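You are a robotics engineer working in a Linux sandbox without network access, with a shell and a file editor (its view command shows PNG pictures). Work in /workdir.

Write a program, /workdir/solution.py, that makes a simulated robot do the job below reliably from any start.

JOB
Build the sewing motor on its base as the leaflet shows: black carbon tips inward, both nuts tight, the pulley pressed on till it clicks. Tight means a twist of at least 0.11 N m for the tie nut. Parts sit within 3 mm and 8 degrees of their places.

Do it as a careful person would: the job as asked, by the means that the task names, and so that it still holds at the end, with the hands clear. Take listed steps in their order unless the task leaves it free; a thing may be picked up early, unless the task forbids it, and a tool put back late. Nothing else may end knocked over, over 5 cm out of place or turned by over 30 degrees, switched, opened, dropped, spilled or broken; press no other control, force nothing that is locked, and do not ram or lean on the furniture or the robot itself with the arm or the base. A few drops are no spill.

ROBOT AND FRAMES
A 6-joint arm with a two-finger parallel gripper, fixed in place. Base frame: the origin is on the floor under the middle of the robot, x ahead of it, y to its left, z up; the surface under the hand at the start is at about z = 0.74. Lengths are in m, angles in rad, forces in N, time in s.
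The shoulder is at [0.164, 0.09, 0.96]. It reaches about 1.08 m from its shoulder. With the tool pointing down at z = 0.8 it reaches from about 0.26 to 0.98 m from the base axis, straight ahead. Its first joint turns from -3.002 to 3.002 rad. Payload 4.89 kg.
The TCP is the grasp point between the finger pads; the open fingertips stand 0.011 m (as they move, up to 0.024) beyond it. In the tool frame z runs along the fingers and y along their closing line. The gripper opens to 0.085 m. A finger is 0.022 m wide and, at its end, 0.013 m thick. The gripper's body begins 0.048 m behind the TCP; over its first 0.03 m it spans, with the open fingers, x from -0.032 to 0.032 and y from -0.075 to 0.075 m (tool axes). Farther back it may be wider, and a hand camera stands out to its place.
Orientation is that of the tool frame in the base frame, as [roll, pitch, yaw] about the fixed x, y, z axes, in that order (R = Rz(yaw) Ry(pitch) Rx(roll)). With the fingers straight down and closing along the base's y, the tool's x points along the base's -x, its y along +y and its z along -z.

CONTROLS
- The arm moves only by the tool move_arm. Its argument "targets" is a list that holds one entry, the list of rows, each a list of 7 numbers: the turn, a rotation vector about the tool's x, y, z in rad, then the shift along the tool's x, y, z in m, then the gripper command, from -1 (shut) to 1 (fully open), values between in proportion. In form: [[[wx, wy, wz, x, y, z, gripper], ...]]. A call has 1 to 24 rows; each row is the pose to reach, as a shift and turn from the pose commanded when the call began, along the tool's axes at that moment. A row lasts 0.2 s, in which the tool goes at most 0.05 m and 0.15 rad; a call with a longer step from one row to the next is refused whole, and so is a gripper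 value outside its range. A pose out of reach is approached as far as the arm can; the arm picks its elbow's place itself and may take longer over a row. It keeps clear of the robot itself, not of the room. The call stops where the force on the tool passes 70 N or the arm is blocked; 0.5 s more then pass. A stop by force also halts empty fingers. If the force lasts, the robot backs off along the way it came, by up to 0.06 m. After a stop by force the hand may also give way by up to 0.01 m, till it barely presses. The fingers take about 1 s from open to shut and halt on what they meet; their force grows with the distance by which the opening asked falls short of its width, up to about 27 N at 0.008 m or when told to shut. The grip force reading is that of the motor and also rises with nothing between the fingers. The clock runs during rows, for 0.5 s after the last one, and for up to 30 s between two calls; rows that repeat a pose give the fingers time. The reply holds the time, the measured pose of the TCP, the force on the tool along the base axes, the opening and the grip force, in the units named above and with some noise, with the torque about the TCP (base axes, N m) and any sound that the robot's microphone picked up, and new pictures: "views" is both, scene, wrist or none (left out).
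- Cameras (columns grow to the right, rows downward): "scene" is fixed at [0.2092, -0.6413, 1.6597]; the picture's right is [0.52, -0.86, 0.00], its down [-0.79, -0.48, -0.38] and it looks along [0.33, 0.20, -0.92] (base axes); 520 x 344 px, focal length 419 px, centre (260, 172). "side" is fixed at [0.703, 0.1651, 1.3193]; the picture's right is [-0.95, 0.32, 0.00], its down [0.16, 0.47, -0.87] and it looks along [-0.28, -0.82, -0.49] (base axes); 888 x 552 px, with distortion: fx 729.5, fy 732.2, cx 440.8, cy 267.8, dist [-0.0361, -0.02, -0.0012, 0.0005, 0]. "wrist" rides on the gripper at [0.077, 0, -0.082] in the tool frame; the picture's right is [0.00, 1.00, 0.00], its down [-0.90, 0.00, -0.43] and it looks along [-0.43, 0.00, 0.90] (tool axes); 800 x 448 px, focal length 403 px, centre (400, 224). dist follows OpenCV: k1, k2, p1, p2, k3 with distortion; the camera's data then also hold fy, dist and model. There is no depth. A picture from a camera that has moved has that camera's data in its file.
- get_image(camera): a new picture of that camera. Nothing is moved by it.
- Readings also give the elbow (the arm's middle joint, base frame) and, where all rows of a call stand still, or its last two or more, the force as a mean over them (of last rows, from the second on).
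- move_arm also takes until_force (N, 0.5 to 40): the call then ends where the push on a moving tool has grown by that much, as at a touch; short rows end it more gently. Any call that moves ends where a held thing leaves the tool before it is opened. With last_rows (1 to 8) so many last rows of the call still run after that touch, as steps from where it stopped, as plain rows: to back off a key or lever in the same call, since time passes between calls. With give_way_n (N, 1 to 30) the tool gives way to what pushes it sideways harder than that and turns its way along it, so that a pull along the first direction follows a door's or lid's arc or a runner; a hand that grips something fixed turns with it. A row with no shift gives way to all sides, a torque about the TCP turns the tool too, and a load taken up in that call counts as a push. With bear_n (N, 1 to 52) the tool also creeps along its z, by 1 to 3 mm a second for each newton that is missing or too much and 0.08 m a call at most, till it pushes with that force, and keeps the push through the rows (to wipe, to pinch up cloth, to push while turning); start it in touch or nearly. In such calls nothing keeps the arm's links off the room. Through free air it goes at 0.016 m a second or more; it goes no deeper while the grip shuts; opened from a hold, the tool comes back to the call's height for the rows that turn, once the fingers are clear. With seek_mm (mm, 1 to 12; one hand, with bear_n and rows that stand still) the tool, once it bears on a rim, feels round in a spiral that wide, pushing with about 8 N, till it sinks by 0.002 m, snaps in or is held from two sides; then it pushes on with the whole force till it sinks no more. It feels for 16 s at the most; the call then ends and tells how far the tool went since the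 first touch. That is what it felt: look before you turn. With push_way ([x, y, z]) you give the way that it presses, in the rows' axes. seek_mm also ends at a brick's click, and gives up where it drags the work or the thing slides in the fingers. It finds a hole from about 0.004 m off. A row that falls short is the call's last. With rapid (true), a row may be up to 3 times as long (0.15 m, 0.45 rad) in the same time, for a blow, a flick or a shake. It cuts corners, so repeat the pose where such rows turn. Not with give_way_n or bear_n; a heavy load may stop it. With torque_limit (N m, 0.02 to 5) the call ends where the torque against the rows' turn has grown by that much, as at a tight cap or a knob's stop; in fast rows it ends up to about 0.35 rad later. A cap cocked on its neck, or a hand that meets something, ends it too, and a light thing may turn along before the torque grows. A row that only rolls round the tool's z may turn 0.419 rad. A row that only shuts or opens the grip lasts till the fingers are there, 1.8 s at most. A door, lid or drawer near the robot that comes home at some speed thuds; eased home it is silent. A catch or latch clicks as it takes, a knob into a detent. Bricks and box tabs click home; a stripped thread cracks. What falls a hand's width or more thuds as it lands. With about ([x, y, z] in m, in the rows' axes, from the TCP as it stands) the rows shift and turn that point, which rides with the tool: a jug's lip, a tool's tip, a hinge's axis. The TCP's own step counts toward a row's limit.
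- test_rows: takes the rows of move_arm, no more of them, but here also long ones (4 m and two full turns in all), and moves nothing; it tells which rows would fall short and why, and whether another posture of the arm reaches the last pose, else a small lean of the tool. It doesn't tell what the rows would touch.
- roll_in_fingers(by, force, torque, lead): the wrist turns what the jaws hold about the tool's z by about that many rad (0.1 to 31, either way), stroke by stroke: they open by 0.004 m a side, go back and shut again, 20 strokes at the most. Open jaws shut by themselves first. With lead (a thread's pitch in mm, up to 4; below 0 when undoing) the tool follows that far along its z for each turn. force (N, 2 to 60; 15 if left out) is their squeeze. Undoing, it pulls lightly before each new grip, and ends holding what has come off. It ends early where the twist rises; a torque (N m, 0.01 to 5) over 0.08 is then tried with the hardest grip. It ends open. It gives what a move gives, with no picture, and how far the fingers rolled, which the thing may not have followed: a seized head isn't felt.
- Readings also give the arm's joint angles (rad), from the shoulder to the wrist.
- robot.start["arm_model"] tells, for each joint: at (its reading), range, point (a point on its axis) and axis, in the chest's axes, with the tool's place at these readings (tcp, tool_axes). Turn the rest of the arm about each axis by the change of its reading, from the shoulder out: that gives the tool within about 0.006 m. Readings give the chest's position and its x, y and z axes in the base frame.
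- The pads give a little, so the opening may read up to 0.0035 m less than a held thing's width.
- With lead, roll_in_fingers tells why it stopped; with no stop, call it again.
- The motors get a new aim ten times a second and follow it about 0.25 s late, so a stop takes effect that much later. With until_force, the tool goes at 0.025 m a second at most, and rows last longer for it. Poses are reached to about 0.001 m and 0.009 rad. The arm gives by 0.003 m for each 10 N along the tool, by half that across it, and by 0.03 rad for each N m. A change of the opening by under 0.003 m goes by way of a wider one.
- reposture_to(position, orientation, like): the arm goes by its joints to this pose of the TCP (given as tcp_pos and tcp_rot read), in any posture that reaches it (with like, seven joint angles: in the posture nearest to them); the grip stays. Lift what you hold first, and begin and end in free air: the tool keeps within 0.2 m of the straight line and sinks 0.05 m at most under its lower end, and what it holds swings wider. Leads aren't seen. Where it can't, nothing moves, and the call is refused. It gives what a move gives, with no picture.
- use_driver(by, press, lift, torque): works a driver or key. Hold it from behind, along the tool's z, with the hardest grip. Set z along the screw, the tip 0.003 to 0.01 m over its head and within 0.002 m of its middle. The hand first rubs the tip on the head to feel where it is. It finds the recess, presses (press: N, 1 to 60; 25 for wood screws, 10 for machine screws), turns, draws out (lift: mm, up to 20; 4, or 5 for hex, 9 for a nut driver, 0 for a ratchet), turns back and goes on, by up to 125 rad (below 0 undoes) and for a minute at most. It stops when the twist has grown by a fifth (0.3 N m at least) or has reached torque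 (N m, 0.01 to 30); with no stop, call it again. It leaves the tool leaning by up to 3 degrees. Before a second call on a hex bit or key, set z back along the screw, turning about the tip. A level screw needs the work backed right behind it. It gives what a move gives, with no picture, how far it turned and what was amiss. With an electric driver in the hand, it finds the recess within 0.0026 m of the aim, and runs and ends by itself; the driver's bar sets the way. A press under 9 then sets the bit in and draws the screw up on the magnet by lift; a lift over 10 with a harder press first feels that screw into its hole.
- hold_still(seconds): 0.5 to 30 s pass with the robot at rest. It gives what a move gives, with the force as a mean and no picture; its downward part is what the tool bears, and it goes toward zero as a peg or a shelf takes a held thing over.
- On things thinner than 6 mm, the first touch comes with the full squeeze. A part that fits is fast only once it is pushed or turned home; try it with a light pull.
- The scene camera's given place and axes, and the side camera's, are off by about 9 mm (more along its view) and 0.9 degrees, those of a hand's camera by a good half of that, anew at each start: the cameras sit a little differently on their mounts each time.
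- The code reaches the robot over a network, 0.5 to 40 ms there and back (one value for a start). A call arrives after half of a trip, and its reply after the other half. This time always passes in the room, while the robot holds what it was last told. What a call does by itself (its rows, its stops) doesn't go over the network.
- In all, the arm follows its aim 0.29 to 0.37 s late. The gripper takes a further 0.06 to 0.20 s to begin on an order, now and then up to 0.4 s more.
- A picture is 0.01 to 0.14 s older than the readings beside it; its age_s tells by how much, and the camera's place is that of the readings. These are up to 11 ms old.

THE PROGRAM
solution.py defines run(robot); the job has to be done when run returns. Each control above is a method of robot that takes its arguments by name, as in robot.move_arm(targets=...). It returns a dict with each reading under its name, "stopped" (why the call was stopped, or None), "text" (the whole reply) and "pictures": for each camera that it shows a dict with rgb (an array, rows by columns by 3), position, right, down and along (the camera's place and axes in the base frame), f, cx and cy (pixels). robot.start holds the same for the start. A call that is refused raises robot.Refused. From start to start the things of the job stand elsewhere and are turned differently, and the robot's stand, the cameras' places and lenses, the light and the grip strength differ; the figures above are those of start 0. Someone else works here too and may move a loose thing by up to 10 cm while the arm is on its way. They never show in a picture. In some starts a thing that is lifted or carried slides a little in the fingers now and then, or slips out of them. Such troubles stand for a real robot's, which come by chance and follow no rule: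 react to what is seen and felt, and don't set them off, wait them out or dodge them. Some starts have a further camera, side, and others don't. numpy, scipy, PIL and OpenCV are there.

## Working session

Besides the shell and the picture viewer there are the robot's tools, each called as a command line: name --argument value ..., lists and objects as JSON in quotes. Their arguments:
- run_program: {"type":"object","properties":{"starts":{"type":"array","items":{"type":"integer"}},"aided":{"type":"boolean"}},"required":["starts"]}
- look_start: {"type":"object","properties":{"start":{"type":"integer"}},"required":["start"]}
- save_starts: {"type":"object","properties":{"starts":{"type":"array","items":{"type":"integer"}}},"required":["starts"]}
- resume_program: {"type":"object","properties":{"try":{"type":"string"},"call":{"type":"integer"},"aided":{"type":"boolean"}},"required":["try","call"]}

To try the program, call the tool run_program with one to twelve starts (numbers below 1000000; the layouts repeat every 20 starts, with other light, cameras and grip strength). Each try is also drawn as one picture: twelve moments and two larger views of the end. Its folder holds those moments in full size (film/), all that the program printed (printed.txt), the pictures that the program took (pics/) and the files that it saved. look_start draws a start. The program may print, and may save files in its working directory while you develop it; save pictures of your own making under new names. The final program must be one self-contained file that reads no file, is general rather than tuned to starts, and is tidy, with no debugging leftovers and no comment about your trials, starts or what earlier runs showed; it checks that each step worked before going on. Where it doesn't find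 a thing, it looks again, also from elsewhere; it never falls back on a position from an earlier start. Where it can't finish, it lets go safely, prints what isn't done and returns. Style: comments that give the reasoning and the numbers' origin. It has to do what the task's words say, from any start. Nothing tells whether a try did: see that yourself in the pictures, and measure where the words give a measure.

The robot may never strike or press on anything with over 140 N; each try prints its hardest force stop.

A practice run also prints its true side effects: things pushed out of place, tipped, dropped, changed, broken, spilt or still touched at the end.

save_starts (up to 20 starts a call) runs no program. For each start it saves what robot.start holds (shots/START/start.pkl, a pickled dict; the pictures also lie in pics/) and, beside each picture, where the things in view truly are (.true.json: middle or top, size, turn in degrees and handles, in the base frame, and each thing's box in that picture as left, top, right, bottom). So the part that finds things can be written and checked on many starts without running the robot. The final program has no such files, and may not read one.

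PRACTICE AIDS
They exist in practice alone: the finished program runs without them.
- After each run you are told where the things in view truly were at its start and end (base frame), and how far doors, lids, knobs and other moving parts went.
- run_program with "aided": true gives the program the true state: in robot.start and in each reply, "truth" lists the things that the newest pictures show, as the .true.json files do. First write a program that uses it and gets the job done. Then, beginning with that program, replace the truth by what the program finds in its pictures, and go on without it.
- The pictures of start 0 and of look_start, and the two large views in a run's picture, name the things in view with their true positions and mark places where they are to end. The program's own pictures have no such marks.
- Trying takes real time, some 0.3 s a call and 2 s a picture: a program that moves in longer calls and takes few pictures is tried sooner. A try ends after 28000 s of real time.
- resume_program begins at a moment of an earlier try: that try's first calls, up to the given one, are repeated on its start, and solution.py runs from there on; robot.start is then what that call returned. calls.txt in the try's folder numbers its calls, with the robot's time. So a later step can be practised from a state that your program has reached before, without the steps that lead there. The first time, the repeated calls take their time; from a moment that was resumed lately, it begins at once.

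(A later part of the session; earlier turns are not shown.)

```bash
cd /workdir; cat dev/src/45_*.py dev/src/50_*.py
```

```text
# ---------------------------------------------------------------- finding things

def ramp(value, start, end):
    return np.clip((value - start) / (end - start), 0, 1)


def colour_layers(rgb):
    """For each paint, how well every pixel matches it. The bounds span what the parts measure
    in hue (degrees), saturation and value under dim and bright light."""
    hue, sat, val = cv2.split(cv2.cvtColor(np.minimum(rgb / 255, 1).astype(np.float32), cv2.COLOR_RGB2HSV))
    hue = (hue + 60) % 360 - 60
    vivid = ramp(sat, 0.38, 0.55) * ramp(val, 0.1, 0.18)
    glare = ramp(val, 0.95, 1) * ramp(sat, 0.15, 0.3)
    return {"brass": np.maximum(vivid, glare) * ramp(hue, 27, 33) * ramp(hue, 72, 62),
            "copper": vivid * ramp(hue, 10, 16) * ramp(hue, 32, 27),
            "wood": ramp(sat, 0.33, 0.42) * ramp(hue, 20, 25) * ramp(hue, 42, 36) * ramp(val, 0.2, 0.35),
            "red": vivid * ramp(hue, -10, 2) * ramp(hue, 28, 21),
            "blue": ramp(sat, 0.15, 0.35) * ramp(hue, 175, 190) * ramp(hue, 240, 225),
            "black": ramp(val, 0.42, 0.22) * ramp(sat, 0.6, 0.4),
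            "grey": ramp(sat, 0.35, 0.2) * ramp(val, 0.15, 0.27) * ramp(val, 0.68, 0.52),
            "pale": ramp(sat, 0.33, 0.23) * ramp(val, 0.4, 0.7),
            "steel": ramp(sat, 0.3, 0.15) * ramp(val, 0.25, 0.4),
            "coloured": ramp(sat, 0.25, 0.45)}


def edge_layers(tone):
    """How clear an edge passes within a pixel of each pixel, for eight directions across it."""
    dx, dy = (cv2.Sobel(tone, cv2.CV_32F, *order, scale=1 / 8) for order in ((1, 0), (0, 1)))
    layers = []
    for angle in np.arange(8) * np.pi / 8:
        cos, sin = np.float32(np.cos(angle)), np.float32(np.sin(angle))
        across = np.sum((dx * cos + dy * sin) ** 2, axis=2)
        along = np.sum((dy * cos - dx * sin) ** 2, axis=2)
        layers.append(cv2.dilate(across / (across + 3 * along + 0.045 ** 2), np.ones((3, 3))))
    return layers


def layers_of(view):
    if view.layers is None:
        view.layers = colour_layers(view.rgb * view.balance) | dict(enumerate(edge_layers(view.tone)))
    return view.layers


def cues(shape, pose, view, others=(), most=1000):
    """The visible paints and edges of a posed shape: two lists of (points, layer that should show them)."""
    layers = layers_of(view)
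    spots = [carry(pose, points[::-(-len(points) * 5 // most)]) for _, (points, *_) in shape.paints]
    points, tangents = (column[::-(-len(column) // most)] for column in shape.outline(pose, view.eye))
    along = view.project(carry(pose, points + tangents)) - view.project(carry(pose, points))
    direction = np.round(np.arctan2(along[:, 0], -along[:, 1]) * 8 / np.pi) % 8
    points = carry(pose, points)
    *spots_shown, shown = np.split(seen(view, np.vstack([*spots, points]), [(shape, pose), *others]),
                                   np.cumsum([len(spot) for spot in spots]))
    paints = [(spot[keep], layers[colour]) for spot, keep, (colour, _) in zip(spots, spots_shown, shape.paints)]
    edges = [(points[shown & (direction == k)], layers[k]) for k in range(8)]
    return [[cue for cue in kind if len(cue[0])] for kind in (paints, edges)]


def showing(cue_list, view, shifts):
    """For each cue, how well the view shows each of its points at each shift."""
    ends = np.cumsum([len(points) for points, _ in cue_list])
    if not len(ends):
        return []
    axes, eye = view.pose[:3, :3].astype(np.float32), view.eye.astype(np.float32)
    points = (np.vstack([points for points, _ in cue_list]).astype(np.float32) - eye) @ axes
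    x, y, z = (along[:, None] + at for along, at in zip((shifts.astype(np.float32) @ axes).T, points.T))
    z = np.maximum(z, 1)
    x, y = x / z * float(view.f[0]) + float(view.centre[0]), y / z * float(view.f[1]) + float(view.centre[1])
    return [cv2.remap(layer, x[:, end - len(part):end].copy(), y[:, end - len(part):end].copy(), cv2.INTER_LINEAR)
            for (part, layer), end in zip(cue_list, ends)]


def likeness(shape, pose, views, shifts, others=(), most=1000, keep=None):
    """How well the pictures show the shape's paints, and its edges, at each of these shifts from the pose.
    With keep, the edges are only tried at so many shifts, those where the paints fit best."""
    paints, edges = zip(*(cues(shape, pose, view, others, most) for view in views))
    score = np.zeros((2, len(shifts)))
    if not any(paints) or not any(edges):
        return score
    for k in range(0, len(shifts), 30000):  # the most rows that OpenCV samples at once
        score[0, k:k + 30000] = np.mean([shown.mean(axis=1) for view, cue_list in zip(views, paints)
                                         for shown in showing(cue_list, view, shifts[k:k + 30000])], axis=0)
    best = np.argsort(-score[0])[:keep]
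    score[1, best] = np.hstack([shown for view, cue_list in zip(views, edges)
                                for shown in showing(cue_list, view, shifts[best])]).mean(axis=1)
    return score


def disc_of_shifts(reach, step):
    x, y = np.meshgrid(*2 * [np.arange(-(reach // step), reach // step + 1) * step])
    return np.column_stack([x.ravel(), y.ravel(), 0 * x.ravel()])[np.hypot(x, y).ravel() <= reach]


def turned(shape, pose, step):
    """The pose turned about the upright through the shape's middle, in steps till it looks the same again."""
    period = (shape.period or step) if abs(pose[2, 2]) > 0.995 else 2 * np.pi
    middle = frame(shape.middle(pose))
    return [middle @ upright((0, 0, 0), yaw) @ inverse(middle) @ pose
            for yaw in np.linspace(0, period, round(period / step), endpoint=False)]


def rated(shape, guess, views, stray, others=()):
    """Fits a close guess. Returns its merit from 0 to 1, for which both the edges and the paints
    have to be there, and its pose."""
    pose, support = fit(shape, guess, views, stray, others, reaches=(3, 2, 1.2, 1.2))
    return support * np.sqrt(likeness(shape, pose, views, np.zeros((1, 3)), others)[0][0]), pose


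def best_of(found):
    return max(found, key=lambda pair: pair[0], default=(0, None))


def search(shape, rest, reach, views, others=(), count=3):
    """The best few places of a shape within reach of the rest pose, at its height and lean.
    Returns (merit, pose) pairs."""
    grid = 2.0 if shape.radius < 100 else 4.0
    shifts = disc_of_shifts(reach, grid)
    step = min(0.5, 14 / np.hypot(shape.radius, shape.height / 2 * np.sin(lean_of(rest))))
    poses = turned(shape, rest, step)
    score = np.max([np.prod(likeness(shape, pose, views, shifts, most=60, keep=30000 // len(poses)), axis=0)
                    for pose in poses], axis=0)
    for other, pose in others:
        if other is shape:
            score[np.linalg.norm(shape.middle(rest)[:2] + shifts[:, :2] - other.middle(pose)[:2], axis=1) < 8] = 0
    found, nearby = [], disc_of_shifts(1.5 * grid, grid / 2)
    for _ in range(count):
        best = np.argmax(score)
        if score[best] <= 0.03:
            break
        score[np.linalg.norm(shifts - shifts[best], axis=1) < 12] = 0
        poses = turned(shape, shifted(rest, shifts[best]), step / 4)
        scores = np.array([np.prod(likeness(shape, pose, views, nearby, most=150), axis=0) for pose in poses])
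        turn, shift = np.unravel_index(np.argmax(scores), scores.shape)
        found.append(rated(shape, shifted(poses[turn], nearby[shift]), views, STANDING, others))
    return found


def settle(shape, pose, views, others=()):
    """Tilts and shifts a roughly placed shape, which may lean on anything, to where the pictures
    show it. Returns its merit and pose."""
    ways = np.array(list(itertools.product((0, -1, 1), repeat=3)))
    grid = np.mgrid[-3:4, -3:4, -4:5].reshape(3, -1).T
    for tilt, step in ((0.25, 2.0), (0.12, 1.2), (0.06, 0.6)):
        middle = frame(shape.middle(pose))
        poses = [middle @ frame(turn=tilt * way) @ inverse(middle) @ pose for way in ways]
        scores = np.array([np.prod(likeness(shape, tilted, views, step * grid, others, most=150), axis=0) for tilted in poses])
        way, shift = np.unravel_index(np.argmax(scores), scores.shape)
        pose = shifted(poses[way], step * grid[shift])
    return rated(shape, pose, views, LOOSE, others)


# ---------------------------------------------------------------- the arm

OPEN, SHUT = 85.0, 0.0
PAD_TINT = np.array([1.07, 1, 0.85])  # the pads' red, green and blue in the room's light, without a cast


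class Mishap(Exception):
    """Something did not go as planned: look again and start the step afresh."""


class Stuck(Exception):
    """The job cannot go on."""


def hand_blocks(opening):
    """The hand as blocks that reach back along the tool: least and most x, most |y|, most z."""
    tip, half = tip_reach(opening), opening / 2
    return np.array([(-11, 11, half + 15, tip),        # fingers
                     (-20, 20, half + 33, tip - 33),   # their links
                     (-32, 32, 40, -48),               # the gripper's body
                     (-42, 42, 42, -76),               # the wrist
                     (-62, 102, 18, -76)])             # the camera and the box opposite it


def clearance(hand, opening, points):
    """How near the hand comes to the points."""
    x, y, z = carry(inverse(hand), points).T
    return min(np.max([x0 - x, x - x1, np.abs(y) - half, z - end], axis=0).min()
               for x0, x1, half, end in hand_blocks(opening))


def aimed(target, far, heading, swing):
    """The hand's pose that has the target in the middle of the picture, that far from the camera."""
    hand = hand_down((0, 0, 0), heading, swing)
    camera = hand @ CAMERA_IN_HAND
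    return shifted(hand, np.asarray(target) - far * camera[:3, 2] - camera[:3, 3])


class Arm:
    """The robot in mm, in the frame in which its hand camera sees the world."""

    def __init__(self, robot):
        self.robot = robot
        self.mount = np.eye(4)
        self.biases = [np.zeros(6)]  # the hand's pose by each picture, against its pose by the readings
        self.pad_colours = np.zeros(3)
        self.clicked = False
        self.read(robot.start)
        self.aim, self.grip = self.pose, OPEN  # what the hand was last told

    def read(self, reply):
        self.reply = reply
        self.reading = frame(1000 * np.array(reply["tcp_pos"]), Rotation.from_euler("xyz", reply["tcp_rot"]).as_rotvec())
        self.opening = 1000 * reply["grip_width"]
        self.clicked |= any(word in reply["text"].partition("heard")[2] for word in ("snap", "click"))
        # The heading at which the last joint would be in the middle of its range.
        self.middle = wrapped(heading_of(self.reading) + reply["joint angles"][-1])

    @property
    def pose(self):
        bias = np.mean(self.biases, axis=0)
        return frame(self.reading[:3, 3] + bias[:3], bias[3:]) @ frame(turn=turn_of(self.reading))

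    def strain(self, heading):
        """A cost that grows steeply towards the end of the last joint's range."""
        return abs(wrapped(heading - self.middle)) ** 4 / 8

    def look(self):
        view = View(self.robot.get_image(camera="wrist")["pictures"]["wrist"], self.opening, self.mount)
        self.biases.append(np.r_[view.hand[:3, 3] - self.reading[:3, 3], turn_of(view.hand @ inverse(self.reading))])
        if self.opening > OPEN - 5:
            self.pad_colours += view.pad_colour()
        view.balance = PAD_TINT * self.pad_colours[1] / self.pad_colours
        return view

    def follow(self, poses, **options):
        """Runs through the poses, one a row. Returns whether nothing stopped it."""
        for first in range(0, len(poses), 24):
            part = poses[first:first + 24]
            steps = [inverse(self.aim) @ pose for pose in part]
            # The robot rounds rows to 1 mrad and 0.1 mm; doing so here keeps track of what it was told.
            rows = [[*turn_of(step).round(3).tolist(), *(step[:3, 3] / 1000).round(4).tolist(), 2 * self.grip / OPEN - 1]
                    for step in steps]
            self.read(self.robot.move_arm(targets=[rows], views="none", **options))
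            if self.reply["stopped"]:
                # The commanded pose stays on the path, as far along it as the tool got.
                path = [between(a, b, share) for a, b in zip([self.aim, *part], part) for share in np.linspace(0, 1, 21)]
                self.aim = min(path, key=lambda pose: distance(pose, self.pose))
                if distance(self.aim, self.pose) > 3:
                    self.aim = self.pose
                return False
            self.aim = self.aim @ frame(1000 * np.array(rows[-1][3:6]), rows[-1][:3])
            if "bear_n" not in options and distance(self.aim, self.pose) > 10:
                self.aim = self.pose
                raise Mishap("the arm fell short of its aim")
        return True

    def path(self, start, end, step):
        """Poses from start to end. The heading goes round the way that the wrist can turn."""
        headings = [self.middle + wrapped(heading_of(pose) - self.middle) for pose in (start, end)]
        tips = [upright((0, 0, 0), -heading) @ frame(turn=turn_of(pose)) for heading, pose in zip(headings, (start, end))]
        turn = abs(headings[1] - headings[0]) + np.linalg.norm(turn_of(inverse(tips[0]) @ tips[1]))
        count = int(max(np.linalg.norm(end[:3, 3] - start[:3, 3]) / step, turn / 0.14)) + 1
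        return [upright(start[:3, 3] + share * (end[:3, 3] - start[:3, 3]),
                        headings[0] + share * (headings[1] - headings[0])) @ between(*tips, share)
                for share in np.arange(1, count + 1) / count]

    def go(self, *targets, step=45.0):
        """Moves through free air. It rests a row at each target, as the arm's lag would cut the corner."""
        poses = [self.aim]
        for target in targets:
            if distance(poses[-1], target) > 0.1:
                poses += [*self.path(poses[-1], target, step), target]
        if not self.follow([*poses[1:], poses[-1]]):
            raise Mishap(self.reply["stopped"])
        # The arm lands within about 0.5 mm of its aim, now here, now there: a share of each
        # miss takes out what is lasting in it.
        self.aim = between(self.aim, self.pose, 0.3)

    def feel(self, target, force=3.0, step=2.0):
        """Moves slowly towards the target and stops at a touch. Returns whether it touched."""
        return not self.follow(self.path(self.aim, target, step), until_force=force)

    def feel_down(self, by, force=3.0, step=2.0):
        return self.feel(shifted(self.aim, (0, 0, -by)), force, step)

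    def set_grip(self, opening):
        self.grip = float(np.clip(opening, SHUT, OPEN))
        self.follow([self.aim] * 2)

    def way_down(self):
        return (-self.aim[2, :3]).round(3).tolist()

    def seek(self, force, reach):
        """Bears straight down and feels round for the hole."""
        self.follow([self.aim] * 4, bear_n=force, seek_mm=reach, push_way=self.way_down())
        self.aim = self.pose

    def nudge(self, foot):
        """Bears with 4 N and takes a small step away from the side on which the held thing rests
        on a rim, and with any push from the side (the arm gives 0.15 mm a newton)."""
        force = np.array(self.reply["wrist_force"])
        moment = self.reply["moment"] - np.cross((foot - self.pose[:3, 3]) / 1000, force)
        away = np.array([moment[1], -moment[0], 0])
        target = shifted(self.aim, 0.6 * away / (np.linalg.norm(away) + 0.01) + 0.1 * force * (1, 1, 0))
        self.follow([target] * 5, bear_n=4, push_way=self.way_down())
        self.aim[2, 3] = self.pose[2, 3] - 1

    def screw(self, by, torque, lead):
        """Turns what the fingers hold, and leaves them open. Returns how far, and whether the twist rose."""
        self.read(self.robot.roll_in_fingers(by=by, force=15, torque=torque, lead=lead))
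        self.aim, self.grip = self.pose, self.opening
        why = self.reply["stopped"] or ""
        if "nothing" in why:
            raise Mishap(why)
        return abs(self.reply["fingers rolled"]), "twist" in why
```

```bash
cd /workdir; cat dev/src/60_*.py dev/src/65_*.py
```

```text
# ---------------------------------------------------------------- what stands where

TRAVEL = 140.0  # things are carried this high above the bench: the finished motor is 132 mm tall
FOUND = 0.38    # a thing that is there has a merit of 0.45 or more; clutter reaches 0.3
THERE = 0.33    # likewise for the support of a fit: 0.45 or more, and 0.25 at most on bare felt

# The ways a fallen part can come to rest: its lean and its roll about its own axis, in degrees.
RESTS = {BRUSH: [(90, 0), (90, 90), (90, 180), (90, 270), (180, 0)], RING: [(90, 0), (180, 0)], ARMATURE: [(90, 0)],
         FAN: [(140, 0), (180, 0)], SHELL: [(90, 0)], COVER: [(155, 90), (180, 0)],
         NUT: [(90, 0), (180, 0)], PULLEY: [(90, 0), (180, 0)]}


class Thing:
    def __init__(self, shape, pose):
        self.shape, self.pose = shape, pose
        self.sure = True  # false once it may have moved unseen

    def __iter__(self):
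        return iter((self.shape, self.pose))

    @property
    def middle(self):
        return self.shape.middle(self.pose)


def turned_to_coils(pose, views, others):
    """The field ring's pose with its x axis through the coils; its edges are round and can't tell.
    Each coil spans 140 degrees of the grey top."""
    angles = np.radians(np.arange(360.0))
    rings = carry(pose, np.array([np.column_stack([radius * np.cos(angles), radius * np.sin(angles), 0 * angles + 28.3])
                                  for radius in (17.5, 19, 20.5)]))
    copper = sum((sample(layers_of(view)["coloured"], view.project(rings)).mean(axis=0) - 0.5) * seen(view, rings[1], others)
                 for view in views)
    turns = np.radians(np.arange(-90.0, 90))
    coils = ramp(np.abs(wrapped(angles - turns[:, None], np.pi)), *np.radians([84, 56]))
    return pose @ upright((0, 0, 0), turns[np.argmax(coils @ copper)])


class Bench:
    """Keeps track of the tray, the base and the parts by the hand camera."""

    def __init__(self, arm):
        self.arm = arm
        self.level = BENCH_Z
        self.tray = self.base = self.holder = None
        self.loose = []  # parts that are not yet mounted
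        self.built = []  # (shape, pose on the base)

    def things(self, but=None):
        """Everything as (shape, pose) pairs."""
        things = (self.tray, self.holder, self.base, *self.loose)
        return [*(tuple(thing) for thing in things if thing and thing.sure and thing is not but),
                *((shape, self.base.pose @ seat) for shape, seat in self.built)]

    def floor(self, point):
        """The height of the felt or the bench under the point."""
        return self.level + FELT * np.all(np.abs(carry(inverse(self.tray.pose), point)[:2]) < (137, 122))

    def lifted(self, hand, hang=25.0):
        """The hand's pose raised till what hangs that far below the TCP is clear of everything."""
        return shifted(hand, (0, 0, max(0, self.level + TRAVEL + hang - hand[2, 3])))

    def travel(self, target, hang=25.0):
        """Up, across and down to the target. A hand that is swung far turns upright on the way:
        swung, its wrist would sweep wide and out of reach."""
        ends = [self.lifted(pose, hang) for pose in (self.arm.aim, target)]
        across = [pose if lean_of(pose) > 2.8 else hand_down(pose[:3, 3], heading_of(pose)) for pose in ends]
        self.arm.go(ends[0], *across[:2 * (distance(*ends) > 15)], ends[1], target)

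    def view(self, target, far, turn=0.0, swing=0.0):
        """A picture of the target, with the hand turned that far from looking away from the robot."""
        self.arm.grip = OPEN
        self.travel(aimed(target, far, np.arctan2(target[1], target[0]) + turn, swing))
        return self.arm.look()

    def views_round(self, target, close=False):
        """Pictures of the target from three sides; with close, from as near as the other things allow."""
        points = np.vstack([carry(pose, shape.body) for shape, pose in self.things()])
        turns = (-1.5, 0, 1.5) if wrapped(heading_of(self.arm.aim) - self.arm.middle) < 0 else (1.5, 0, -1.5)
        views = []
        for turn in turns:
            heading = np.arctan2(target[1], target[0]) + turn
            near = [far for far in (180, 210, 240) if close and clearance(aimed(target, far, heading, 0), OPEN, points) > 20]
            views.append(self.view(target, min(near, default=280), turn))
        return views

    def measure(self, thing, views, others=None):
        """Fits the thing where it was last seen. Returns whether it is still there."""
        others = self.things(but=thing) if others is None else others
        pose, support = fit(thing.shape, thing.pose, views, STANDING, others)
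        if thing.shape is RING and lean_of(pose) < 0.5:
            pose = turned_to_coils(pose, views, others)
        if support > THERE:
            thing.pose = pose
        return support > THERE

    def check(self, views):
        """Marks the loose parts that should show in the pictures and don't. Returns whether all is as known."""
        for part in self.loose:
            others = self.things(but=part)
            showing_it = [view for view in views if seen(view, carry(part.pose, part.shape.points), others).mean() > 0.8]
            if part.sure and showing_it:
                now = Thing(*part)
                part.sure = self.measure(now, showing_it, others) and gap(now.pose, part.pose) < 4
        return all(part.sure for part in self.loose)

    def overview(self, shape, middle, least=FOUND):
        """Looks for the tray or the base from high up, first over the middle, then from either side."""
        outward = np.append(middle[:2], 0) / np.linalg.norm(middle[:2])
        for aside, turn in ((0, 0), (0, 1.3), (-200, 0), (200, 0), (0, -1.3)):
            target = middle + aside * np.cross((0, 0, 1), outward)
            view = self.view(target, 500, turn, -0.2)
            merit, pose = best_of(search(shape, upright((*target[:2], self.level)), 300, [view], count=2))
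            if merit > least:
                return pose
        raise Stuck(f"the {shape.name} is not to be seen")

    def survey(self, scene):
        """Finds the tray, calibrates the hand camera over its felt, and finds the parts and the base."""
        # The scene camera is aimed at the work.
        eye, along = 1000 * np.array(scene["position"]), np.array(scene["along"])
        work = eye + along * (self.level - eye[2]) / along[2]
        # Before the calibration, the long edges of the tray only match in part.
        middle = self.overview(TRAY, work, least=0.25)[:3, 3]
        base = self.overview(BASE, work)
        views = [self.view(middle, far, turn, swing) for far, turn, swing in
                 ((280, 1.3, -0.3), (300, 1.3, 0.3), (340, 0, -0.2), (270, 0, 0.2), (300, -1.3, 0.3), (280, -1.3, -0.3))]
        self.arm.mount, self.level, miss = calibrate(views)
        if miss > 1:
            raise Stuck("the hand camera could not be calibrated")
        for view in views:
            view.pose = view.given @ self.arm.mount
        _, tray = best_of(search(TRAY, upright((*middle[:2], self.level)), 30, views[2:4], count=1))
        # The tray's y axis is made to point away from the robot, towards the leaflet.
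        self.tray = Thing(TRAY, tray @ upright((0, 0, 0), np.pi * (tray[:2, 1] @ middle[:2] < 0)))
        for shape in (COVER, SHELL, RING, ARMATURE, FAN, PULLEY, NUT, NUT, BRUSH, BRUSH):
            part = Thing(shape, shifted(self.tray.pose, (0, 0, FELT)))
            merit, pose = best_of(search(shape, part.pose, 180, views[1:4], self.things()))
            part.sure = merit > FOUND
            if part.sure:
                part.pose = pose
                self.measure(part, views)
            self.loose.append(part)
        self.base = Thing(BASE, upright((*base[:2, 3], self.level), yaw_of(base)))
        self.base.sure = False
        self.inspect_base()
        self.find_missing()
        self.holder = Thing(HOLDER, next(part.pose for part in self.loose if part.shape is ARMATURE))

    def spot(self, part, middle, reach, views):
        """Searches the pictures round that point for the part, however it lies. Returns its merit and pose."""
        shape, others, floor = part.shape, self.things(but=part), self.floor(middle)
        found = []
        for lean, roll in [(0, 0), *RESTS[shape]]:
            rest = frame(turn=(0, np.radians(lean), 0)) @ upright((0, 0, 0), np.radians(roll))
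            rest = shape.set_on(floor, shifted(rest, middle - shape.middle(rest)))
            # The armature is long enough to come to lie across other things.
            for rise in (0, 9, 18) if shape is ARMATURE and lean else (0,):
                found += search(shape, shifted(rest, (0, 0, rise)), reach, views, others, count=2 if reach > 20 else 1)
        found.sort(key=lambda pair: -pair[0])
        if found and found[0][0] > 0.5 and lean_of(found[0][1]) < 0.01:
            return found[0]
        # It may lean on something, or sit askew in the motor. Standing squarely is likelier,
        # and a free fit always gains a little.
        starts = [part.pose, *(pose for _, pose in found[:3])]
        return best_of([*found, *((merit - 0.05, pose) for merit, pose in (settle(shape, start, views, others) for start in starts))])

    def places_to_search(self, part):
        """Where the part was last, and then the whole tray and the bench round the motor."""
        yield part.middle
        spots = carry(self.tray.pose, np.array([(x, y, FELT) for x in (0, -150, 150) for y in (-70, 70)]))
        yield from sorted([*spots, self.base.pose[:3, 3]], key=lambda spot: np.linalg.norm(spot - part.middle))

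    def find(self, part):
        """Looks for a part that was dropped or moved, first widely, then from close by."""
        for middle in self.places_to_search(part):
            middle[2] = min(middle[2], self.level + 30)
            views = self.views_round(middle)
            merit, pose = self.spot(part, middle, 150, views)
            if merit < 0.6 * FOUND:
                continue
            self.check(views)
            guess = Thing(part.shape, pose)
            views = self.views_round(guess.middle, close=True)
            merit, pose = self.spot(guess, guess.middle, 16, views)
            if merit > FOUND:
                part.pose, part.sure = pose, True
                self.measure(part, views)
                return
        raise Stuck(f"the {part.shape.name} is not to be found")

    def find_missing(self):
        if not self.base.sure:
            self.inspect_base()
        for part in 2 * self.loose:  # looking for one may show that another has gone
            if not part.sure:
                self.find(part)

    def motor_views(self):
        """Two pictures of the motor from close above, a quarter turn apart."""
        self.arm.grip = OPEN
        yaw = yaw_of(self.base.pose)
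        headings = sorted((yaw + k * QUARTER for k in range(4)), key=lambda h: abs(wrapped(h - self.arm.middle)))[:3]
        views = []
        for heading in sorted(headings, key=lambda h: abs(wrapped(h - heading_of(self.arm.aim))))[:2]:
            self.travel(self.lifted(hand_down(self.base.pose[:3, 3], heading)))
            views.append(self.arm.look())
        return views

    def inspect_base(self):
        """Measures the base, wherever it has got to. Returns the pictures."""
        base = self.base

        def moved_to(pose):
            # The base looks the same after half a turn, but what is mounted on it stays on its side.
            base.pose = pose @ upright((0, 0, 0), np.pi * (pose[:3, 0] @ base.pose[:3, 0] < 0))

        for _ in range(3):
            views = self.motor_views()
            if not base.sure:
                for _, pose in search(BASE, base.pose, 16, views, count=1):
                    moved_to(pose)
            base.sure = self.measure(base, views)
            if base.sure:
                return views
            moved_to(self.overview(BASE, base.pose[:3, 3]))
        raise Stuck("the motor base cannot be made out")


# ---------------------------------------------------------------- planning grips

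# How each standing part is held, across its y axis: its width there, and how high above its
# foot the fingertips are. They stay clear of whatever the part goes into.
GRIPS = {BRUSH: (12.3, 15), RING: (44, 4), ARMATURE: (6, 85), FAN: (13.8, 6.5),
         SHELL: (56, 45), COVER: (18, 11), NUT: (18.4, 8.5), PULLEY: (22, 8.5)}

# A part that has fallen over is held that far from its foot: at its widest, or the armature by its shaft.
WAISTS = {BRUSH: [18], RING: [14], ARMATURE: [40, 85], FAN: [1.5], SHELL: [34], COVER: [7], NUT: [12.5], PULLEY: [11.5]}

# Swung farther than this, the hand would put its camera, or the box opposite, on the bench.
LEAST_SWING, MOST_SWING = np.radians([-55, 42])


class Grip:
    """A way to hold a part: the hand's pose in the part's frame, and the part's width in it."""

    def __init__(self, hand, width, play=16.0):
        self.hand, self.width = hand, width
        self.opening = min(width + play, OPEN)


def standing_grip(shape, turn):
    width, height = GRIPS[shape]
    middle = shape.points[:, 1].min() + np.ptp(shape.points[:, 1]) / 2
    return Grip(hand_down((0, middle, height + tip_reach(width)), turn), width)


def lowest(hand, opening):
    """The height of the hand's lowest corner, its closing line being level."""
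    x0, x1, _, end = hand_blocks(opening).T
    return hand[2, 3] + np.min(np.minimum(x0 * hand[2, 0], x1 * hand[2, 0]) + end * hand[2, 2])


class Planner:
    """Chooses grips and places for one part, clear of all the other things."""

    def __init__(self, bench, part):
        self.bench, self.part, self.shape = bench, part, part.shape
        self.points = np.vstack([carry(pose, shape.body) for shape, pose in bench.things(but=part)])

    def strain(self, hand):
        return self.bench.arm.strain(heading_of(hand))

    def room(self, hand, opening):
        """How near the hand comes to anything. The wrist, 242 mm behind the TCP, stays off the
        leaflet behind the tray and off the walls at its sides, and within the 860 mm that the arm
        reaches from its first joint at any swing."""
        tcp, wrist = carry(hand, np.array([(0, 0, 0), (0, 0, -242)]))
        if np.hypot(wrist[0] - 60, wrist[1]) > (890 if lean_of(hand) > 3 else 860):
            return -np.inf
        tcp, wrist = carry(inverse(self.bench.tray.pose), np.array([tcp, wrist]))
        if wrist[1] > max(tcp[1] + 10, 110) or abs(wrist[0]) > max(abs(tcp[0]) + 10, 330):
            return -np.inf
        return clearance(hand, opening, self.points)

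    def upright_grip(self):
        """The best grip for mounting the part; None if it doesn't stand or is hemmed in."""
        pose = self.part.pose
        if lean_of(pose) > 0.07:
            return None
        turns = np.arange(0, 2 * np.pi - 0.01, np.pi if self.shape.period else np.pi / 6)
        grips = [standing_grip(self.shape, turn) for turn in turns]
        grips += [Grip(grip.hand, grip.width, play=6) for grip in grips]
        rooms = [self.room(pose @ grip.hand, grip.opening) for grip in grips]
        best = np.argmax([min(room, 8) + min(grip.opening - grip.width, 10) - self.strain(pose @ grip.hand) - 100 * (room < 1)
                          for grip, room in zip(grips, rooms)])
        if rooms[best] < 1:
            return None
        if self.shape.period is None:
            # A round part counts as turned the way it is gripped, so that it goes in with the
            # fingers clear of the tie rods.
            turn = upright((0, 0, 0), heading_of(grips[best].hand))
            self.part.pose, grips[best].hand = pose @ turn, inverse(turn) @ grips[best].hand
        return grips[best]

    def swung_grips(self, lean):
        """Grips from which a swing of the hand leaves the part with that lean (None: as it is).
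        Yields (worth, grip, swing at the end)."""
        shape, pose = self.shape, self.part.pose
        axis, body = pose[:3, 2], carry(pose, shape.body)
        if abs(axis[2]) < 0.99:
            headings = np.arctan2(axis[1], axis[0]) + np.arange(0, 4, 1 if lean is None else 2) * QUARTER
        else:
            headings = yaw_of(pose) + np.arange(0, 2 * np.pi - 0.01, QUARTER if shape.period else np.pi / 6)
        for heading, height in itertools.product(headings, WAISTS[shape]):
            ahead, across = upright((0, 0, 0), heading)[:3, :2].T
            waist = carry(pose, np.array([0, 0, height]))
            spread = body[np.abs((body - waist) @ ahead) < 16] @ across
            width = np.ptp(spread)
            waist += across * (spread.min() + width / 2 - waist @ across)
            signed = np.arctan2(axis @ ahead, axis[2])
            for by in {0} if lean is None else {wrapped(signed - lean), wrapped(signed + lean)}:
                least, most = LEAST_SWING - min(by, 0), MOST_SWING - max(by, 0)
                if least > most or width > OPEN - 10:
                    continue
                swings = np.linspace(least, most, 2 + int((most - least) / 0.25))
                # The waist may lie anywhere on the pad, the deeper the better. Just to be lifted
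                # away from the tray's rim, a part may be held above it.
                for swing, aside, deep, play in itertools.product(
                        np.append(swings, np.clip(-by / 2, least, most)), (-9, -7, -4, 0, 4, 7, 9),
                        (2, 4, 7, 10) if by else (-2, 2, 4, 7), (10, 5)):
                    hand = hand_down(waist, heading, swing) @ frame((aside, 0, deep - tip_reach(width)))
                    grip = Grip(inverse(pose) @ hand, width, play)
                    end = hand_down((0, 0, 0), 0, swing + by)
                    end = shape.set_on(0, end @ inverse(grip.hand)) @ grip.hand
                    # To stand, the part has to reach the felt before a finger does; on its side it may drop a little.
                    if lowest(hand, width) > self.bench.floor(waist) + 0.8 and lowest(end, width) > (-7 if lean else 0.8):
                        hold = min(deep, 7) + min(11 - abs(aside), 7) + play / 2 - abs(height - WAISTS[shape][0]) / 5
                        yield hold - 4 * max(abs(swing), abs(swing + by)) - self.strain(hand), grip, swing + by

    def place(self, grip, swing):
        """The part's pose where the hand, at that swing, has most room to set it down on the tray."""
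        bench, shape = self.bench, self.shape
        held = shape.set_on(bench.level + FELT, hand_down((0, 0, 0), 0, swing) @ inverse(grip.hand))
        stands = lean_of(held) < 0.2
        held = shifted(held, -(held[:3, 3] if stands else shape.middle(held)) * (1, 1, 0))
        near = cKDTree(self.points[:, :2])
        spots = carry(bench.tray.pose, np.mgrid[-112:113:16, -96:97:16, 0:1].reshape(3, -1).T)
        spots = spots[near.query(spots[:, :2])[0] > 15]
        in_holder = stands and shape is ARMATURE
        best, most = None, -np.inf
        for spot, turn in itertools.product([bench.holder.pose[:3, 3]] if in_holder else spots, np.arange(12) * np.pi / 6):
            pose = upright((*spot[:2], 0), yaw_of(bench.tray.pose) + turn) @ held
            hand = pose @ grip.hand
            free = 25 if in_holder else near.query(carry(pose, shape.body[::9])[:, :2])[0].min()
            worth = min(free, 25) - self.strain(hand)
            if free < 4 or worth + 40 < most:
                continue
            room = self.room(hand, grip.opening)
            if room > 2:
                worth += min(room, 20)
                if not stands:  # it will be picked up again from its top end
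                    hand = hand_down(shape.middle(pose), np.arctan2(pose[1, 2], pose[0, 2]), -0.87) @ frame((0, 0, -28))
                    worth += 5 * np.clip(self.room(hand, grip.opening), -20, 4) - self.strain(hand)
                if worth > most:
                    best, most = pose, worth
        return best

    def move(self):
        """A grip and a new pose that bring the part nearer to standing free: upright if one swing
        can do it, else on its side, else just moved to where there is room."""
        lean = lean_of(self.part.pose)
        # A disc doesn't stay on its edge: righted as far as the hand can, it falls on its foot.
        halfway = QUARTER if self.shape.height > self.shape.radius else abs(lean - 0.99 * (MOST_SWING - LEAST_SWING))
        for goal in (0, halfway, None) if lean > 0.8 else (0, None):
            tried = set()
            for _, grip, swing in sorted(self.swung_grips(goal), key=lambda plan: -plan[0]):
                if round(2 * swing) not in tried and self.room(self.part.pose @ grip.hand, grip.opening) > 1:
                    tried.add(round(2 * swing))
                    pose = self.place(grip, swing)
                    if pose is not None:
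                        return grip, pose
        raise Stuck(f"the {self.shape.name} lies where the fingers cannot get at it")
```

```bash
cd /workdir; cat dev/src/70_*.py; cat dev/debug.py dev/x4.py dev/x5.py dev/lg.sh dev/build.sh
```

```text
# ---------------------------------------------------------------- the job

# The leaflet's steps: each part's seat on the base, and the height at which its foot can first meet something.
NUT_START, NUT_HOME, PITCH = 108.3, 103.1, 0.8  # the tie rods' thread
STEPS = [(BRUSH, upright((0, 15.1, 20.3)), 34), (BRUSH, upright((0, -15.1, 20.3), np.pi), 34),
         (RING, upright((0, 0, 48.6)), 53), (ARMATURE, upright((0, 0, 20.4)), 79),
         (FAN, upright((0, 0, 82.5)), 128), (SHELL, upright((0, 0, 29.4)), 128), (COVER, upright((0, 0, 93.3)), 128),
         (NUT, upright((ROD_X, 0, NUT_START)), 117), (NUT, upright((-ROD_X, 0, NUT_START)), 117),
         (PULLEY, upright((0, 0, 116)), 128)]

TIGHT = 0.18  # N m: the task asks for 0.11, and the wrist reads the twist to about 0.03


class Job:
    def __init__(self, robot):
        self.arm = Arm(robot)
        self.bench = Bench(self.arm)
        # The part in the fingers, the grip on it, its pose in the hand, and where it was taken from.
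        self.held = self.grip = self.in_hand = self.origin = None

    def holding(self):
        """The held part's pose; raises Mishap if the fingers have lost it."""
        if self.arm.opening < self.grip.width - 4:
            part, self.held = self.held, None
            part.sure = False
            raise Mishap(f"the {part.shape.name} has left the fingers")
        return self.arm.pose @ self.in_hand

    def take(self, part, grip):
        arm, bench, shape = self.arm, self.bench, part.shape
        hand = part.pose @ grip.hand
        depth = carry(part.pose, shape.body)[:, 2].max() - lowest(hand, grip.width)
        arm.grip = grip.opening
        # Someone may have moved things: look from high up, and again from just above the part.
        bench.travel(bench.lifted(shifted(hand, (0, 0, depth + 10))))
        if not bench.check([arm.look()]):
            raise Mishap("something is not where it was")
        arm.go(shifted(hand, (0, 0, depth + 10)))
        # One slanted picture can't improve on the three that found a fallen part.
        part.sure = bench.measure(part if lean_of(hand) > 3.1 else Thing(*part), [arm.look()], bench.things(but=part))
        if not part.sure:
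            raise Mishap(f"the {shape.name} is not where it was")
        hand, part.sure = part.pose @ grip.hand, False
        arm.go(shifted(hand, (0, 0, depth + 4)))
        if arm.feel(hand, 4, 4):
            if arm.pose[2, 3] > hand[2, 3] + 2:
                raise Mishap("the fingers met something")
            arm.go(shifted(arm.pose, (0, 0, 0.7)))
        arm.set_grip(SHUT)
        if abs(arm.opening - grip.width) > 2.5:
            raise Mishap(f"the fingers did not close on the {shape.name}")
        self.held, self.grip, self.origin = part, grip, part.pose
        # The fingers centre the part between them.
        self.in_hand = inverse(arm.pose) @ part.pose
        self.in_hand[1, 3] -= (self.in_hand @ grip.hand)[1, 3]

    def carry_to(self, pose):
        """Up, across and down, till the held part has that pose."""
        hand = pose @ inverse(self.in_hand)
        hang = max(hand[2, 3] - carry(pose, self.held.shape.body)[:, 2].min(), 25)
        self.arm.go(self.bench.lifted(self.arm.aim, hang))
        self.holding()
        self.bench.travel(hand, hang)
        self.held.pose = self.holding()

    def lower(self, goal):
        """Feels down till the held part is at the goal, and round for the hole where it is caught
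        on a rim. Returns whether it went in."""
        arm, shape = self.arm, self.held.shape

        def over():
            return self.holding()[2, 3] - goal[2, 3]

        # Harder than this, a push on its rim tips the wide ring in the fingers.
        step = 1 if shape is RING else 2
        arm.feel_down(over() + 5, 3, step)
        for _ in range(12):
            if shape in (RING, SHELL) and 1.2 < over() < 7:
                arm.nudge(self.holding()[:3, 3])
        for reach in (2, 3):
            if over() > 4.5 and shape is not RING:
                arm.seek(10, reach)
                arm.feel_down(over() + 5, 3, step)
        # A part that has slid down in the fingers is home a few mm early.
        return over() < 4.5

    def let_go(self):
        """Opens the fingers just enough and lifts them clear."""
        arm, part = self.arm, self.held
        part.pose = self.holding()
        arm.set_grip(min(self.grip.opening, self.grip.width + (4 if part.shape is BRUSH else 10)))
        self.held = None
        depth = carry(part.pose, part.shape.body)[:, 2].max() - lowest(arm.aim, self.grip.width)
        arm.go(shifted(arm.aim, (0, 0, depth + 10)), step=10)

    def set_down(self, pose):
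        """Puts the held part down in that pose: on the felt, or the armature into its holder."""
        into_holder = self.held.shape is ARMATURE and lean_of(pose) < 0.2
        self.carry_to(shifted(pose, (0, 0, 30 if into_holder else 10)))
        if into_holder:
            self.lower(pose)
        else:
            self.arm.feel_down(25, 2, 1.5)
            self.arm.go(shifted(self.arm.pose, (0, 0, 0.5)))
        self.let_go()

    def aligned(self, seat, height):
        """The held part's pose at that height over its seat. Where two headings fit, it takes the
        one that spares the wrist."""
        goal = self.bench.base.pose @ shifted(seat, (0, 0, height - seat[2, 3]))

        def cost(pose):
            heading = heading_of(pose @ inverse(self.in_hand))
            return self.arm.strain(heading) + abs(wrapped(heading - heading_of(self.arm.aim)))
        return min((goal @ upright((0, 0, 0), turn) for turn in ([0] if self.held.shape is BRUSH else [0, np.pi])), key=cost)

    def hand_over(self, seat, height):
        return self.aligned(seat, height) @ inverse(self.in_hand)

    def sight(self):
        """Checks the hold on the part, and the base's place under it."""
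        bench, view = self.bench, self.arm.look()
        pose = self.holding()
        if self.held.shape is RING:
            pose = turned_to_coils(pose, [view], bench.things())
            self.in_hand = inverse(self.arm.pose) @ pose
        bench.base.sure = bench.measure(bench.base, [view], [*bench.things(but=bench.base), (self.held.shape, pose)])
        if not bench.base.sure:
            raise Mishap("the base is not where it was")

    def insert(self, seat, entry):
        """Brings the held part into its seat, by eye and then by feel."""
        arm = self.arm
        for _ in range(3):
            self.carry_to(self.aligned(seat, TRAVEL))
            self.sight()
            if entry + 30 < TRAVEL:
                arm.go(self.hand_over(seat, TRAVEL))
                if arm.feel(self.hand_over(seat, entry + 6), 4, 5):
                    raise Mishap("the way down is not free")
                self.sight()
            arm.go(self.hand_over(seat, entry + 5))
            if self.lower(self.bench.base.pose @ seat):
                return
        raise Mishap(f"the {self.held.shape.name} does not go in")

    def seated(self, part, seat):
        """Whether the part, as last measured, is in its seat, whichever way it is turned."""
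        off = inverse(self.bench.base.pose @ seat) @ part.pose
        return np.linalg.norm(part.shape.middle(off) - part.shape.middle(np.eye(4))) < 2.3 and lean_of(off) < 0.09

    def inspect(self, part, seat):
        """Measures a part that was just let go of in the motor. Returns whether it sits right."""
        bench, shape = self.bench, part.shape
        part.sure = True
        views = bench.inspect_base()
        goal, others = bench.base.pose @ seat, bench.things(but=part)
        guesses = [shifted(goal, (0, 0, rise)) for rise in (0, 3.5, 7)]
        if shape is RING:
            guesses = [turned_to_coils(guess, views, others) for guess in guesses]
        if shape is BRUSH:
            guesses.append(goal @ upright((0, 0, 0), np.pi))
        # Caught on a rim is rarer than seated, and needs a clearly better fit to be believed.
        found = [rated(shape, guess, views, (2, 2, 3, 0.03, 0.03, 0.1), others) for guess in guesses]
        merit, part.pose = best_of((merit + 0.05 * self.seated(Thing(shape, pose), seat), pose) for merit, pose in found)
        part.sure = merit > FOUND and self.seated(part, seat)
        if shape is RING:
            part.pose = turned_to_coils(part.pose, views, others)
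        return part.sure and self.turned_right(part, seat)

    def turned_right(self, part, seat):
        # The rails hold a brush square, so only its carbon's side is in question.
        turn = wrapped(yaw_of(part.pose) - yaw_of(self.bench.base.pose @ seat), part.shape.period or 1e-9)
        return abs(turn) < (0.3 if part.shape is BRUSH else 0.08)

    def recover(self):
        """Gets the hand empty and clear after a mishap; what it holds goes back where it was."""
        try:
            if self.held:
                self.set_down(self.origin)
        except Mishap as mishap:
            print(mishap)
        self.held = None
        if self.arm.grip == SHUT:
            self.arm.set_grip(self.arm.opening + 10)
        self.arm.go(self.bench.lifted(self.arm.aim))

    def mount(self, shape, seat, entry):
        """One step of the leaflet, begun afresh after each mishap."""
        bench = self.bench
        part = next(part for part in bench.loose if part.shape is shape)
        for _ in range(10):
            try:
                bench.find_missing()
                in_seat = self.seated(part, seat)
                if in_seat and self.turned_right(part, seat):
                    break
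                planner = Planner(bench, part)
                grip = planner.upright_grip()
                if grip is None:
                    grip, pose = planner.move()
                    self.take(part, grip)
                    self.set_down(pose)
                    continue
                self.take(part, grip)
                if in_seat and shape is RING:
                    self.sight()
                    self.arm.go(self.hand_over(seat, seat[2, 3] + 0.7), step=5)
                else:
                    self.insert(seat, entry)
                self.let_go()
                if self.inspect(part, seat):
                    break
            except Mishap as mishap:
                print(mishap)
                self.recover()
        else:
            raise Stuck(f"the {shape.name} would not go into its place")
        bench.loose.remove(part)
        bench.built.append((shape, seat))

    def turn_nut(self, index, by):
        """Screws one of the mounted nuts on. Returns how far it turned, and whether it is tight."""
        arm, bench = self.arm, self.bench
        seat = bench.built[index][1]

        def hand():
            return min((bench.base.pose @ seat @ standing_grip(NUT, turn).hand for turn in (0, np.pi)),
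                       key=lambda pose: abs(wrapped(heading_of(pose) - heading_of(arm.aim))))
        arm.grip = GRIPS[NUT][0] + 10
        bench.travel(shifted(hand(), (0, 0, 25)), 0)
        if not bench.measure(bench.base, [arm.look()]):
            bench.inspect_base()
        arm.go(shifted(hand(), (0, 0, 14)))
        arm.feel(hand(), 4, 4)
        turned, tight = arm.screw(by, TIGHT, PITCH)
        arm.go(shifted(arm.aim, (0, 0, 20)))
        height = max(seat[2, 3] - PITCH * turned / (2 * np.pi), NUT_HOME + 1)
        bench.built[index] = NUT, upright((*seat[:2, 3], height))
        return turned, tight

    def tighten_nuts(self):
        """Runs the nuts down in turn: one tightened alone tips the cover up under the other."""
        nuts = [index for index, (shape, _) in enumerate(self.bench.built) if shape is NUT]
        settled = False
        for index in nuts * 8:
            turned, tight = self.turn_nut(index, 16)
            if settled and tight and turned < 0.5:
                return
            settled = tight

    def press_pulley(self):
        arm, bench = self.arm, self.bench
        arm.grip = SHUT
        bench.travel(bench.lifted(hand_down(bench.base.pose[:3, 3], heading_of(arm.aim))))
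        arm.feel_down(20)
        for force in (25, 35, 40):
            if not arm.clicked:
                arm.feel_down(15, force, 1)

    def build(self):
        self.bench.survey(self.arm.reply["pictures"]["scene"])
        for shape, seat, entry in STEPS:
            if shape is PULLEY:
                self.tighten_nuts()
                self.arm.clicked = False
            self.mount(shape, seat, entry)
        self.press_pulley()


def run(robot):
    job = Job(robot)
    try:
        job.build()
    except Stuck as trouble:
        print(trouble)
    job.recover()

# ---- development only
import pickle, builtins, time as _time, traceback
np.set_printoptions(precision=2,suppress=True,linewidth=170)
NOTES=[]; COUNT=[0]; JOB=[None]; _LOG=open('log.txt','w')
def print(*a,**k):
    k.setdefault('file',_LOG); builtins.print(*a,**k); _LOG.flush()
_look=Arm.look
def _logged_look(self):
    pic=self.robot.get_image; got=[]
    class R:
        def get_image(s,**k): got.append(pic(**k)); return got[-1]
    robot=self.robot; self.robot=R()
    try: v=_look(self)
    finally: self.robot=robot
    COUNT[0]+=1; v.n=COUNT[0]; j=JOB[0]
    pickle.dump(dict(png=cv2.imencode('.png',v.rgb)[1],given=v.given,f=v.f,centre=v.centre,opening=v.opening,mount=self.mount,reading=self.reading,time=self.reply['time'],truth=got[0].get('truth'),
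        balance=v.balance,held=j and j.held and (j.held.shape.name,j.in_hand),things=j and j.bench.base and [(s.name,p) for s,p in j.bench.things(but=j.held)]),open(f'view{v.n:03d}.pk','wb'))
    return v
Arm.look=_logged_look
def note(v,things,label,about=None):
    NOTES.append((v.n,[(s.name,p) for s,p in things],label,about)); pickle.dump(NOTES,open('notes.pk','wb'))
def _extra(r): return r['text'].split('chest axes')[-1].split(']]',1)[-1].replace('\n',';')[:230]
def _rel(p):
    j=JOB[0]; r=inverse(j.bench.base.pose)@p; return f'{r[:3,3]} lean {np.degrees(lean_of(r)):.1f} yaw {np.degrees(yaw_of(r)):.1f}'
def _wrap(cls,name,after):
    f=getattr(cls,name,None)
    if f is None: return
    def g(self,*a,**k):
        try: out=f(self,*a,**k)
        except (Mishap,Stuck) as e:
            if not getattr(e,'told',0): e.told=1; print(f"{JOB[0].arm.reply['time']:.0f} !! {name} {type(e).__name__}: {e} | view {COUNT[0]} hand {JOB[0].arm.pose[:3,3]} w {JOB[0].arm.opening:.1f}")
            raise
        t=after(self,out,*a,**k)
        if t: print(f"{JOB[0].arm.reply['time']:.0f} {name} {t}")
        return out
    setattr(cls,name,g)
_held=lambda: _rel(JOB[0].arm.pose@JOB[0].in_hand) if JOB[0].held else JOB[0].arm.pose[:3,3]
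_wrap(Arm,'feel',lambda s,o,*a,**k: o and f"{_held()} {'SNAP' if 'heard' in s.reply['text'] else ''} {_extra(s.reply) if 'heard' in s.reply['text'] else ''}")
_wrap(Arm,'seek',lambda s,o,*a,**k: f"{_held()} {str(s.reply['stopped'])[:40]}")
_wrap(Arm,'screw',lambda s,o,*a,**k: f"{o} hand {_rel(s.pose)} {_extra(s.reply)}")
_wrap(Arm,'go',lambda s,o,*a,**k: 'heard' in s.reply['text'] and _extra(s.reply))
_fit=fit; LAST=[0,0]
def fit(*a,**k):
    out=_fit(*a,**k); LAST[:]=out[::-1]; return out
_coils=turned_to_coils
def turned_to_coils(*a):
    LAST[1]=_coils(*a); return LAST[1]
_measure=Bench.measure
def _logged_measure(self,thing,views,*a,**k):
    old=thing.pose; out=_measure(self,thing,views,*a,**k); d=inverse(old)@LAST[1]
    if not out or LAST[0]<0.42 or np.linalg.norm(d[:3,3])>2.5: print(f"   measure {thing.shape.name} views {[v.n for v in views]} sup {LAST[0]:.2f} moved {d[:3,3]} {np.degrees(turn_of(d))}")
    return out
Bench.measure=_logged_measure
def _spot(s,o,p,m,r,views):
    if o[1] is None: return f"{p.shape.name} none"
    note(views[1],[(p.shape,o[1])],f'{o[0]:.2f}'); return f"{p.shape.name} r{r} views {views[0].n}-{views[-1].n} merit {o[0]:.2f} mid {p.shape.middle(o[1])} lean {np.degrees(lean_of(o[1])):.0f}"
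_wrap(Bench,'spot',_spot)
_wrap(Arm,'nudge',lambda s,o,*a,**k: f"{_held()[:22]} F {s.reply['wrist_force']} M {s.reply['moment']}")
_wrap(Planner,'move',lambda s,o: f"{s.shape.name} lean {np.degrees(lean_of(s.part.pose)):.0f} -> {np.degrees(lean_of(o[1])):.0f} swing {180-np.degrees(lean_of(s.part.pose@o[0].hand)):.0f} w {o[0].width:.1f} to {carry(inverse(s.bench.tray.pose),s.shape.middle(o[1]))}")
_best=best_of; BEST=[0]
def best_of(found):
    out=_best(found); BEST[0]=out[0]; return out
_wrap(Bench,'survey',lambda s,o,*a: f"mount {s.arm.mount[:3,3]} level {s.level:.1f} base {s.base.pose[:3,3]} {np.degrees(yaw_of(s.base.pose)):.0f}")
_wrap(Bench,'find',lambda s,o,p,*a,**k: f"{p.shape.name} {p.pose[:3,3]} lean {np.degrees(lean_of(p.pose)):.0f} view {COUNT[0]}")
_wrap(Job,'take',lambda s,o,p,*a: f"== {p.shape.name} at {p.pose[:3,3]} w {s.arm.opening:.1f} F {s.arm.reply['finger_force']} view {COUNT[0]}")
_wrap(Job,'inspect',lambda s,o,p,*a: f"{p.shape.name} {o} {BEST[0]:.2f} {_rel(p.pose)} view {COUNT[0]}")
for _n in ('insert','let_go','mount','turn_nut','set_down','carry_to','press_pulley'): _wrap(Job,_n,lambda *a,**k: None)
_init=Job.__init__
def _logged_init(self,robot): _init(self,robot); JOB[0]=self
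Job.__init__=_logged_init
_run=run
def run(robot):
    try: _run(robot)
    except Exception: print(traceback.format_exc()); builtins.print('CRASH')
    j=JOB[0]; print('END',j.arm.reply['time'],len(j.bench.built),'cpu',round(_time.process_time())); builtins.print('built',len(j.bench.built))

def _lay(self,part,goal):
    bench=self.bench; pl=Planner(bench,part)
    plans=sorted(pl.swung_grips(goal),key=lambda p:-p[0])
    free=[p for p in plans[:400] if pl.room(part.pose@p[1].hand,p[1].opening)>1]
    if part.shape is BRUSH and self.want_w: free=[p for p in free if abs(p[1].width-self.want_w)<2] or free
    for _,grip,swing in free[:5]:
        pose=pl.place(grip,swing)
        if pose is not None: break
    else: print('NO PLAN',part.shape.name,len(plans),len(free)); return False
    print('LAY',part.shape.name,np.degrees(goal),'w',round(grip.width,1),'end swing',round(np.degrees(swing)))
    self.take(part,grip); self.set_down(pose); self.arm.go(bench.lifted(self.arm.aim))
    est=part.pose.copy(); print('  est mid',part.middle,'lean',round(np.degrees(lean_of(est))))
    V=bench.views_round(part.middle.copy(),close=True); note(V[0],[(part.shape,est)],'est')
    m,p=bench.spot(part,part.middle,20,V)
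    if m>0.3: part.pose=p
    else: print('LOW MERIT')
    part.sure=True; return True
def _drop(self,part,swing):
    self.take(part,Planner(self.bench,part).upright_grip()); arm=self.arm
    arm.go(self.bench.lifted(arm.aim,self.in_hand[2,3]-20)); h=hand_down(arm.aim[:3,3],heading_of(arm.aim),swing)
    h=shifted(h,(part.middle-part.shape.middle(h@self.in_hand))*(1,1,0)); arm.go(h); print('DROP',part.shape.name)
    arm.set_grip(self.grip.width+25); self.held=None; part.sure=False; return True
def _stand(self,part):
    for k in range(5):
        try:
            self.bench.find_missing(); pl=Planner(self.bench,part)
            if pl.upright_grip() is not None: print('STANDS',part.shape.name); return
            grip,pose=pl.move(); self.take(part,grip); self.set_down(pose)
        except Mishap as m: self.recover()
def _build(self):
    bench=self.bench; bench.survey(self.arm.reply["pictures"]["scene"])
    P=lambda s,i=0:[p for p in bench.loose if p.shape is s][i]
    for shape,i,goals,self.want_w in PLAN(self):
        part=P(shape,i)
        try:
            bench.find_missing()
            if all(self._lay(part,np.radians(g)) if g>60 else self._drop(part,np.radians(g)) for g in goals): pass
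            self._stand(part)
        except (Stuck,Mishap) as e: print('GAVE UP',e); self.held=None; self.recover(); part.sure=True
Job._lay=_lay; Job._stand=_stand; Job.build=_build
Job._drop=_drop

def PLAN(self):
    x=self.arm.robot.start['tcp_pos'][0]; near=lambda v:abs(x-v)<0.002
    if near(.3536): return [(BRUSH,0,[30],0),(BRUSH,1,[-30],0),(BRUSH,0,[90],7.5)]
    if near(.1168): return [(PULLEY,0,[90,180],0),(NUT,0,[35],0)]
    if near(.5557): return [(ARMATURE,0,[8],0),(ARMATURE,0,[-12],0)]
    if near(.1102): return [(SHELL,0,[90],0),(PULLEY,0,[-35],0),(RING,0,[-40],0)]
    if near(.4073): return [(BRUSH,1,[90,180],12.3),(FAN,0,[-55],0),(COVER,0,[-50],0)]
    part=next(p for p in self.bench.loose if p.shape is RING); seat=STEPS[2][1]; arm=self.arm
    self.take(part,Planner(self.bench,part).upright_grip())
    self.carry_to(self.aligned(seat,TRAVEL)); self.sight()
    for off in [(1.2,0),(0,1.6),(-1.2,0),(0,-1.6),(1.2,1.2),(-1.5,1),(0,0),(1,-1.2)]:
        arm.go(self.hand_over(seat,60)); self.sight(); print('OFF',off)
        arm.go(shifted(self.hand_over(seat,58),self.bench.base.pose[:3,:3]@(*off,0))); print('in',self.lower(self.bench.base.pose@seat),arm.reply['wrist_force'],arm.reply['moment'])
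        arm.go(shifted(arm.aim,(0,0,10)),step=3)
    arm.go(self.hand_over(seat,58)); self.lower(self.bench.base.pose@seat); self.let_go(); self.inspect(part,seat)
    return []
#!/bin/bash
# usage: lg.sh prefix starts... ; short logs
p=$1; shift
for k in "$@"; do echo "--- $k"; grep -v "survey\| feel \| find \|^  File\|^    [a-z~^]" runs/${p}_start$k/log.txt | sed 's/carbon //; s/motor //; s/field //; s/belt //; s/tie //; s/end cover/cover/; s/  */ /g' | cut -c1-${W:-120}; done
#!/bin/bash
cd /workdir && cat dev/src/[0-9]*.py dev/debug.py "$@" > solution.py && python -m pyflakes solution.py 2>/dev/null; python -c "import ast;ast.parse(open('/workdir/solution.py').read())" && wc -l solution.py
```

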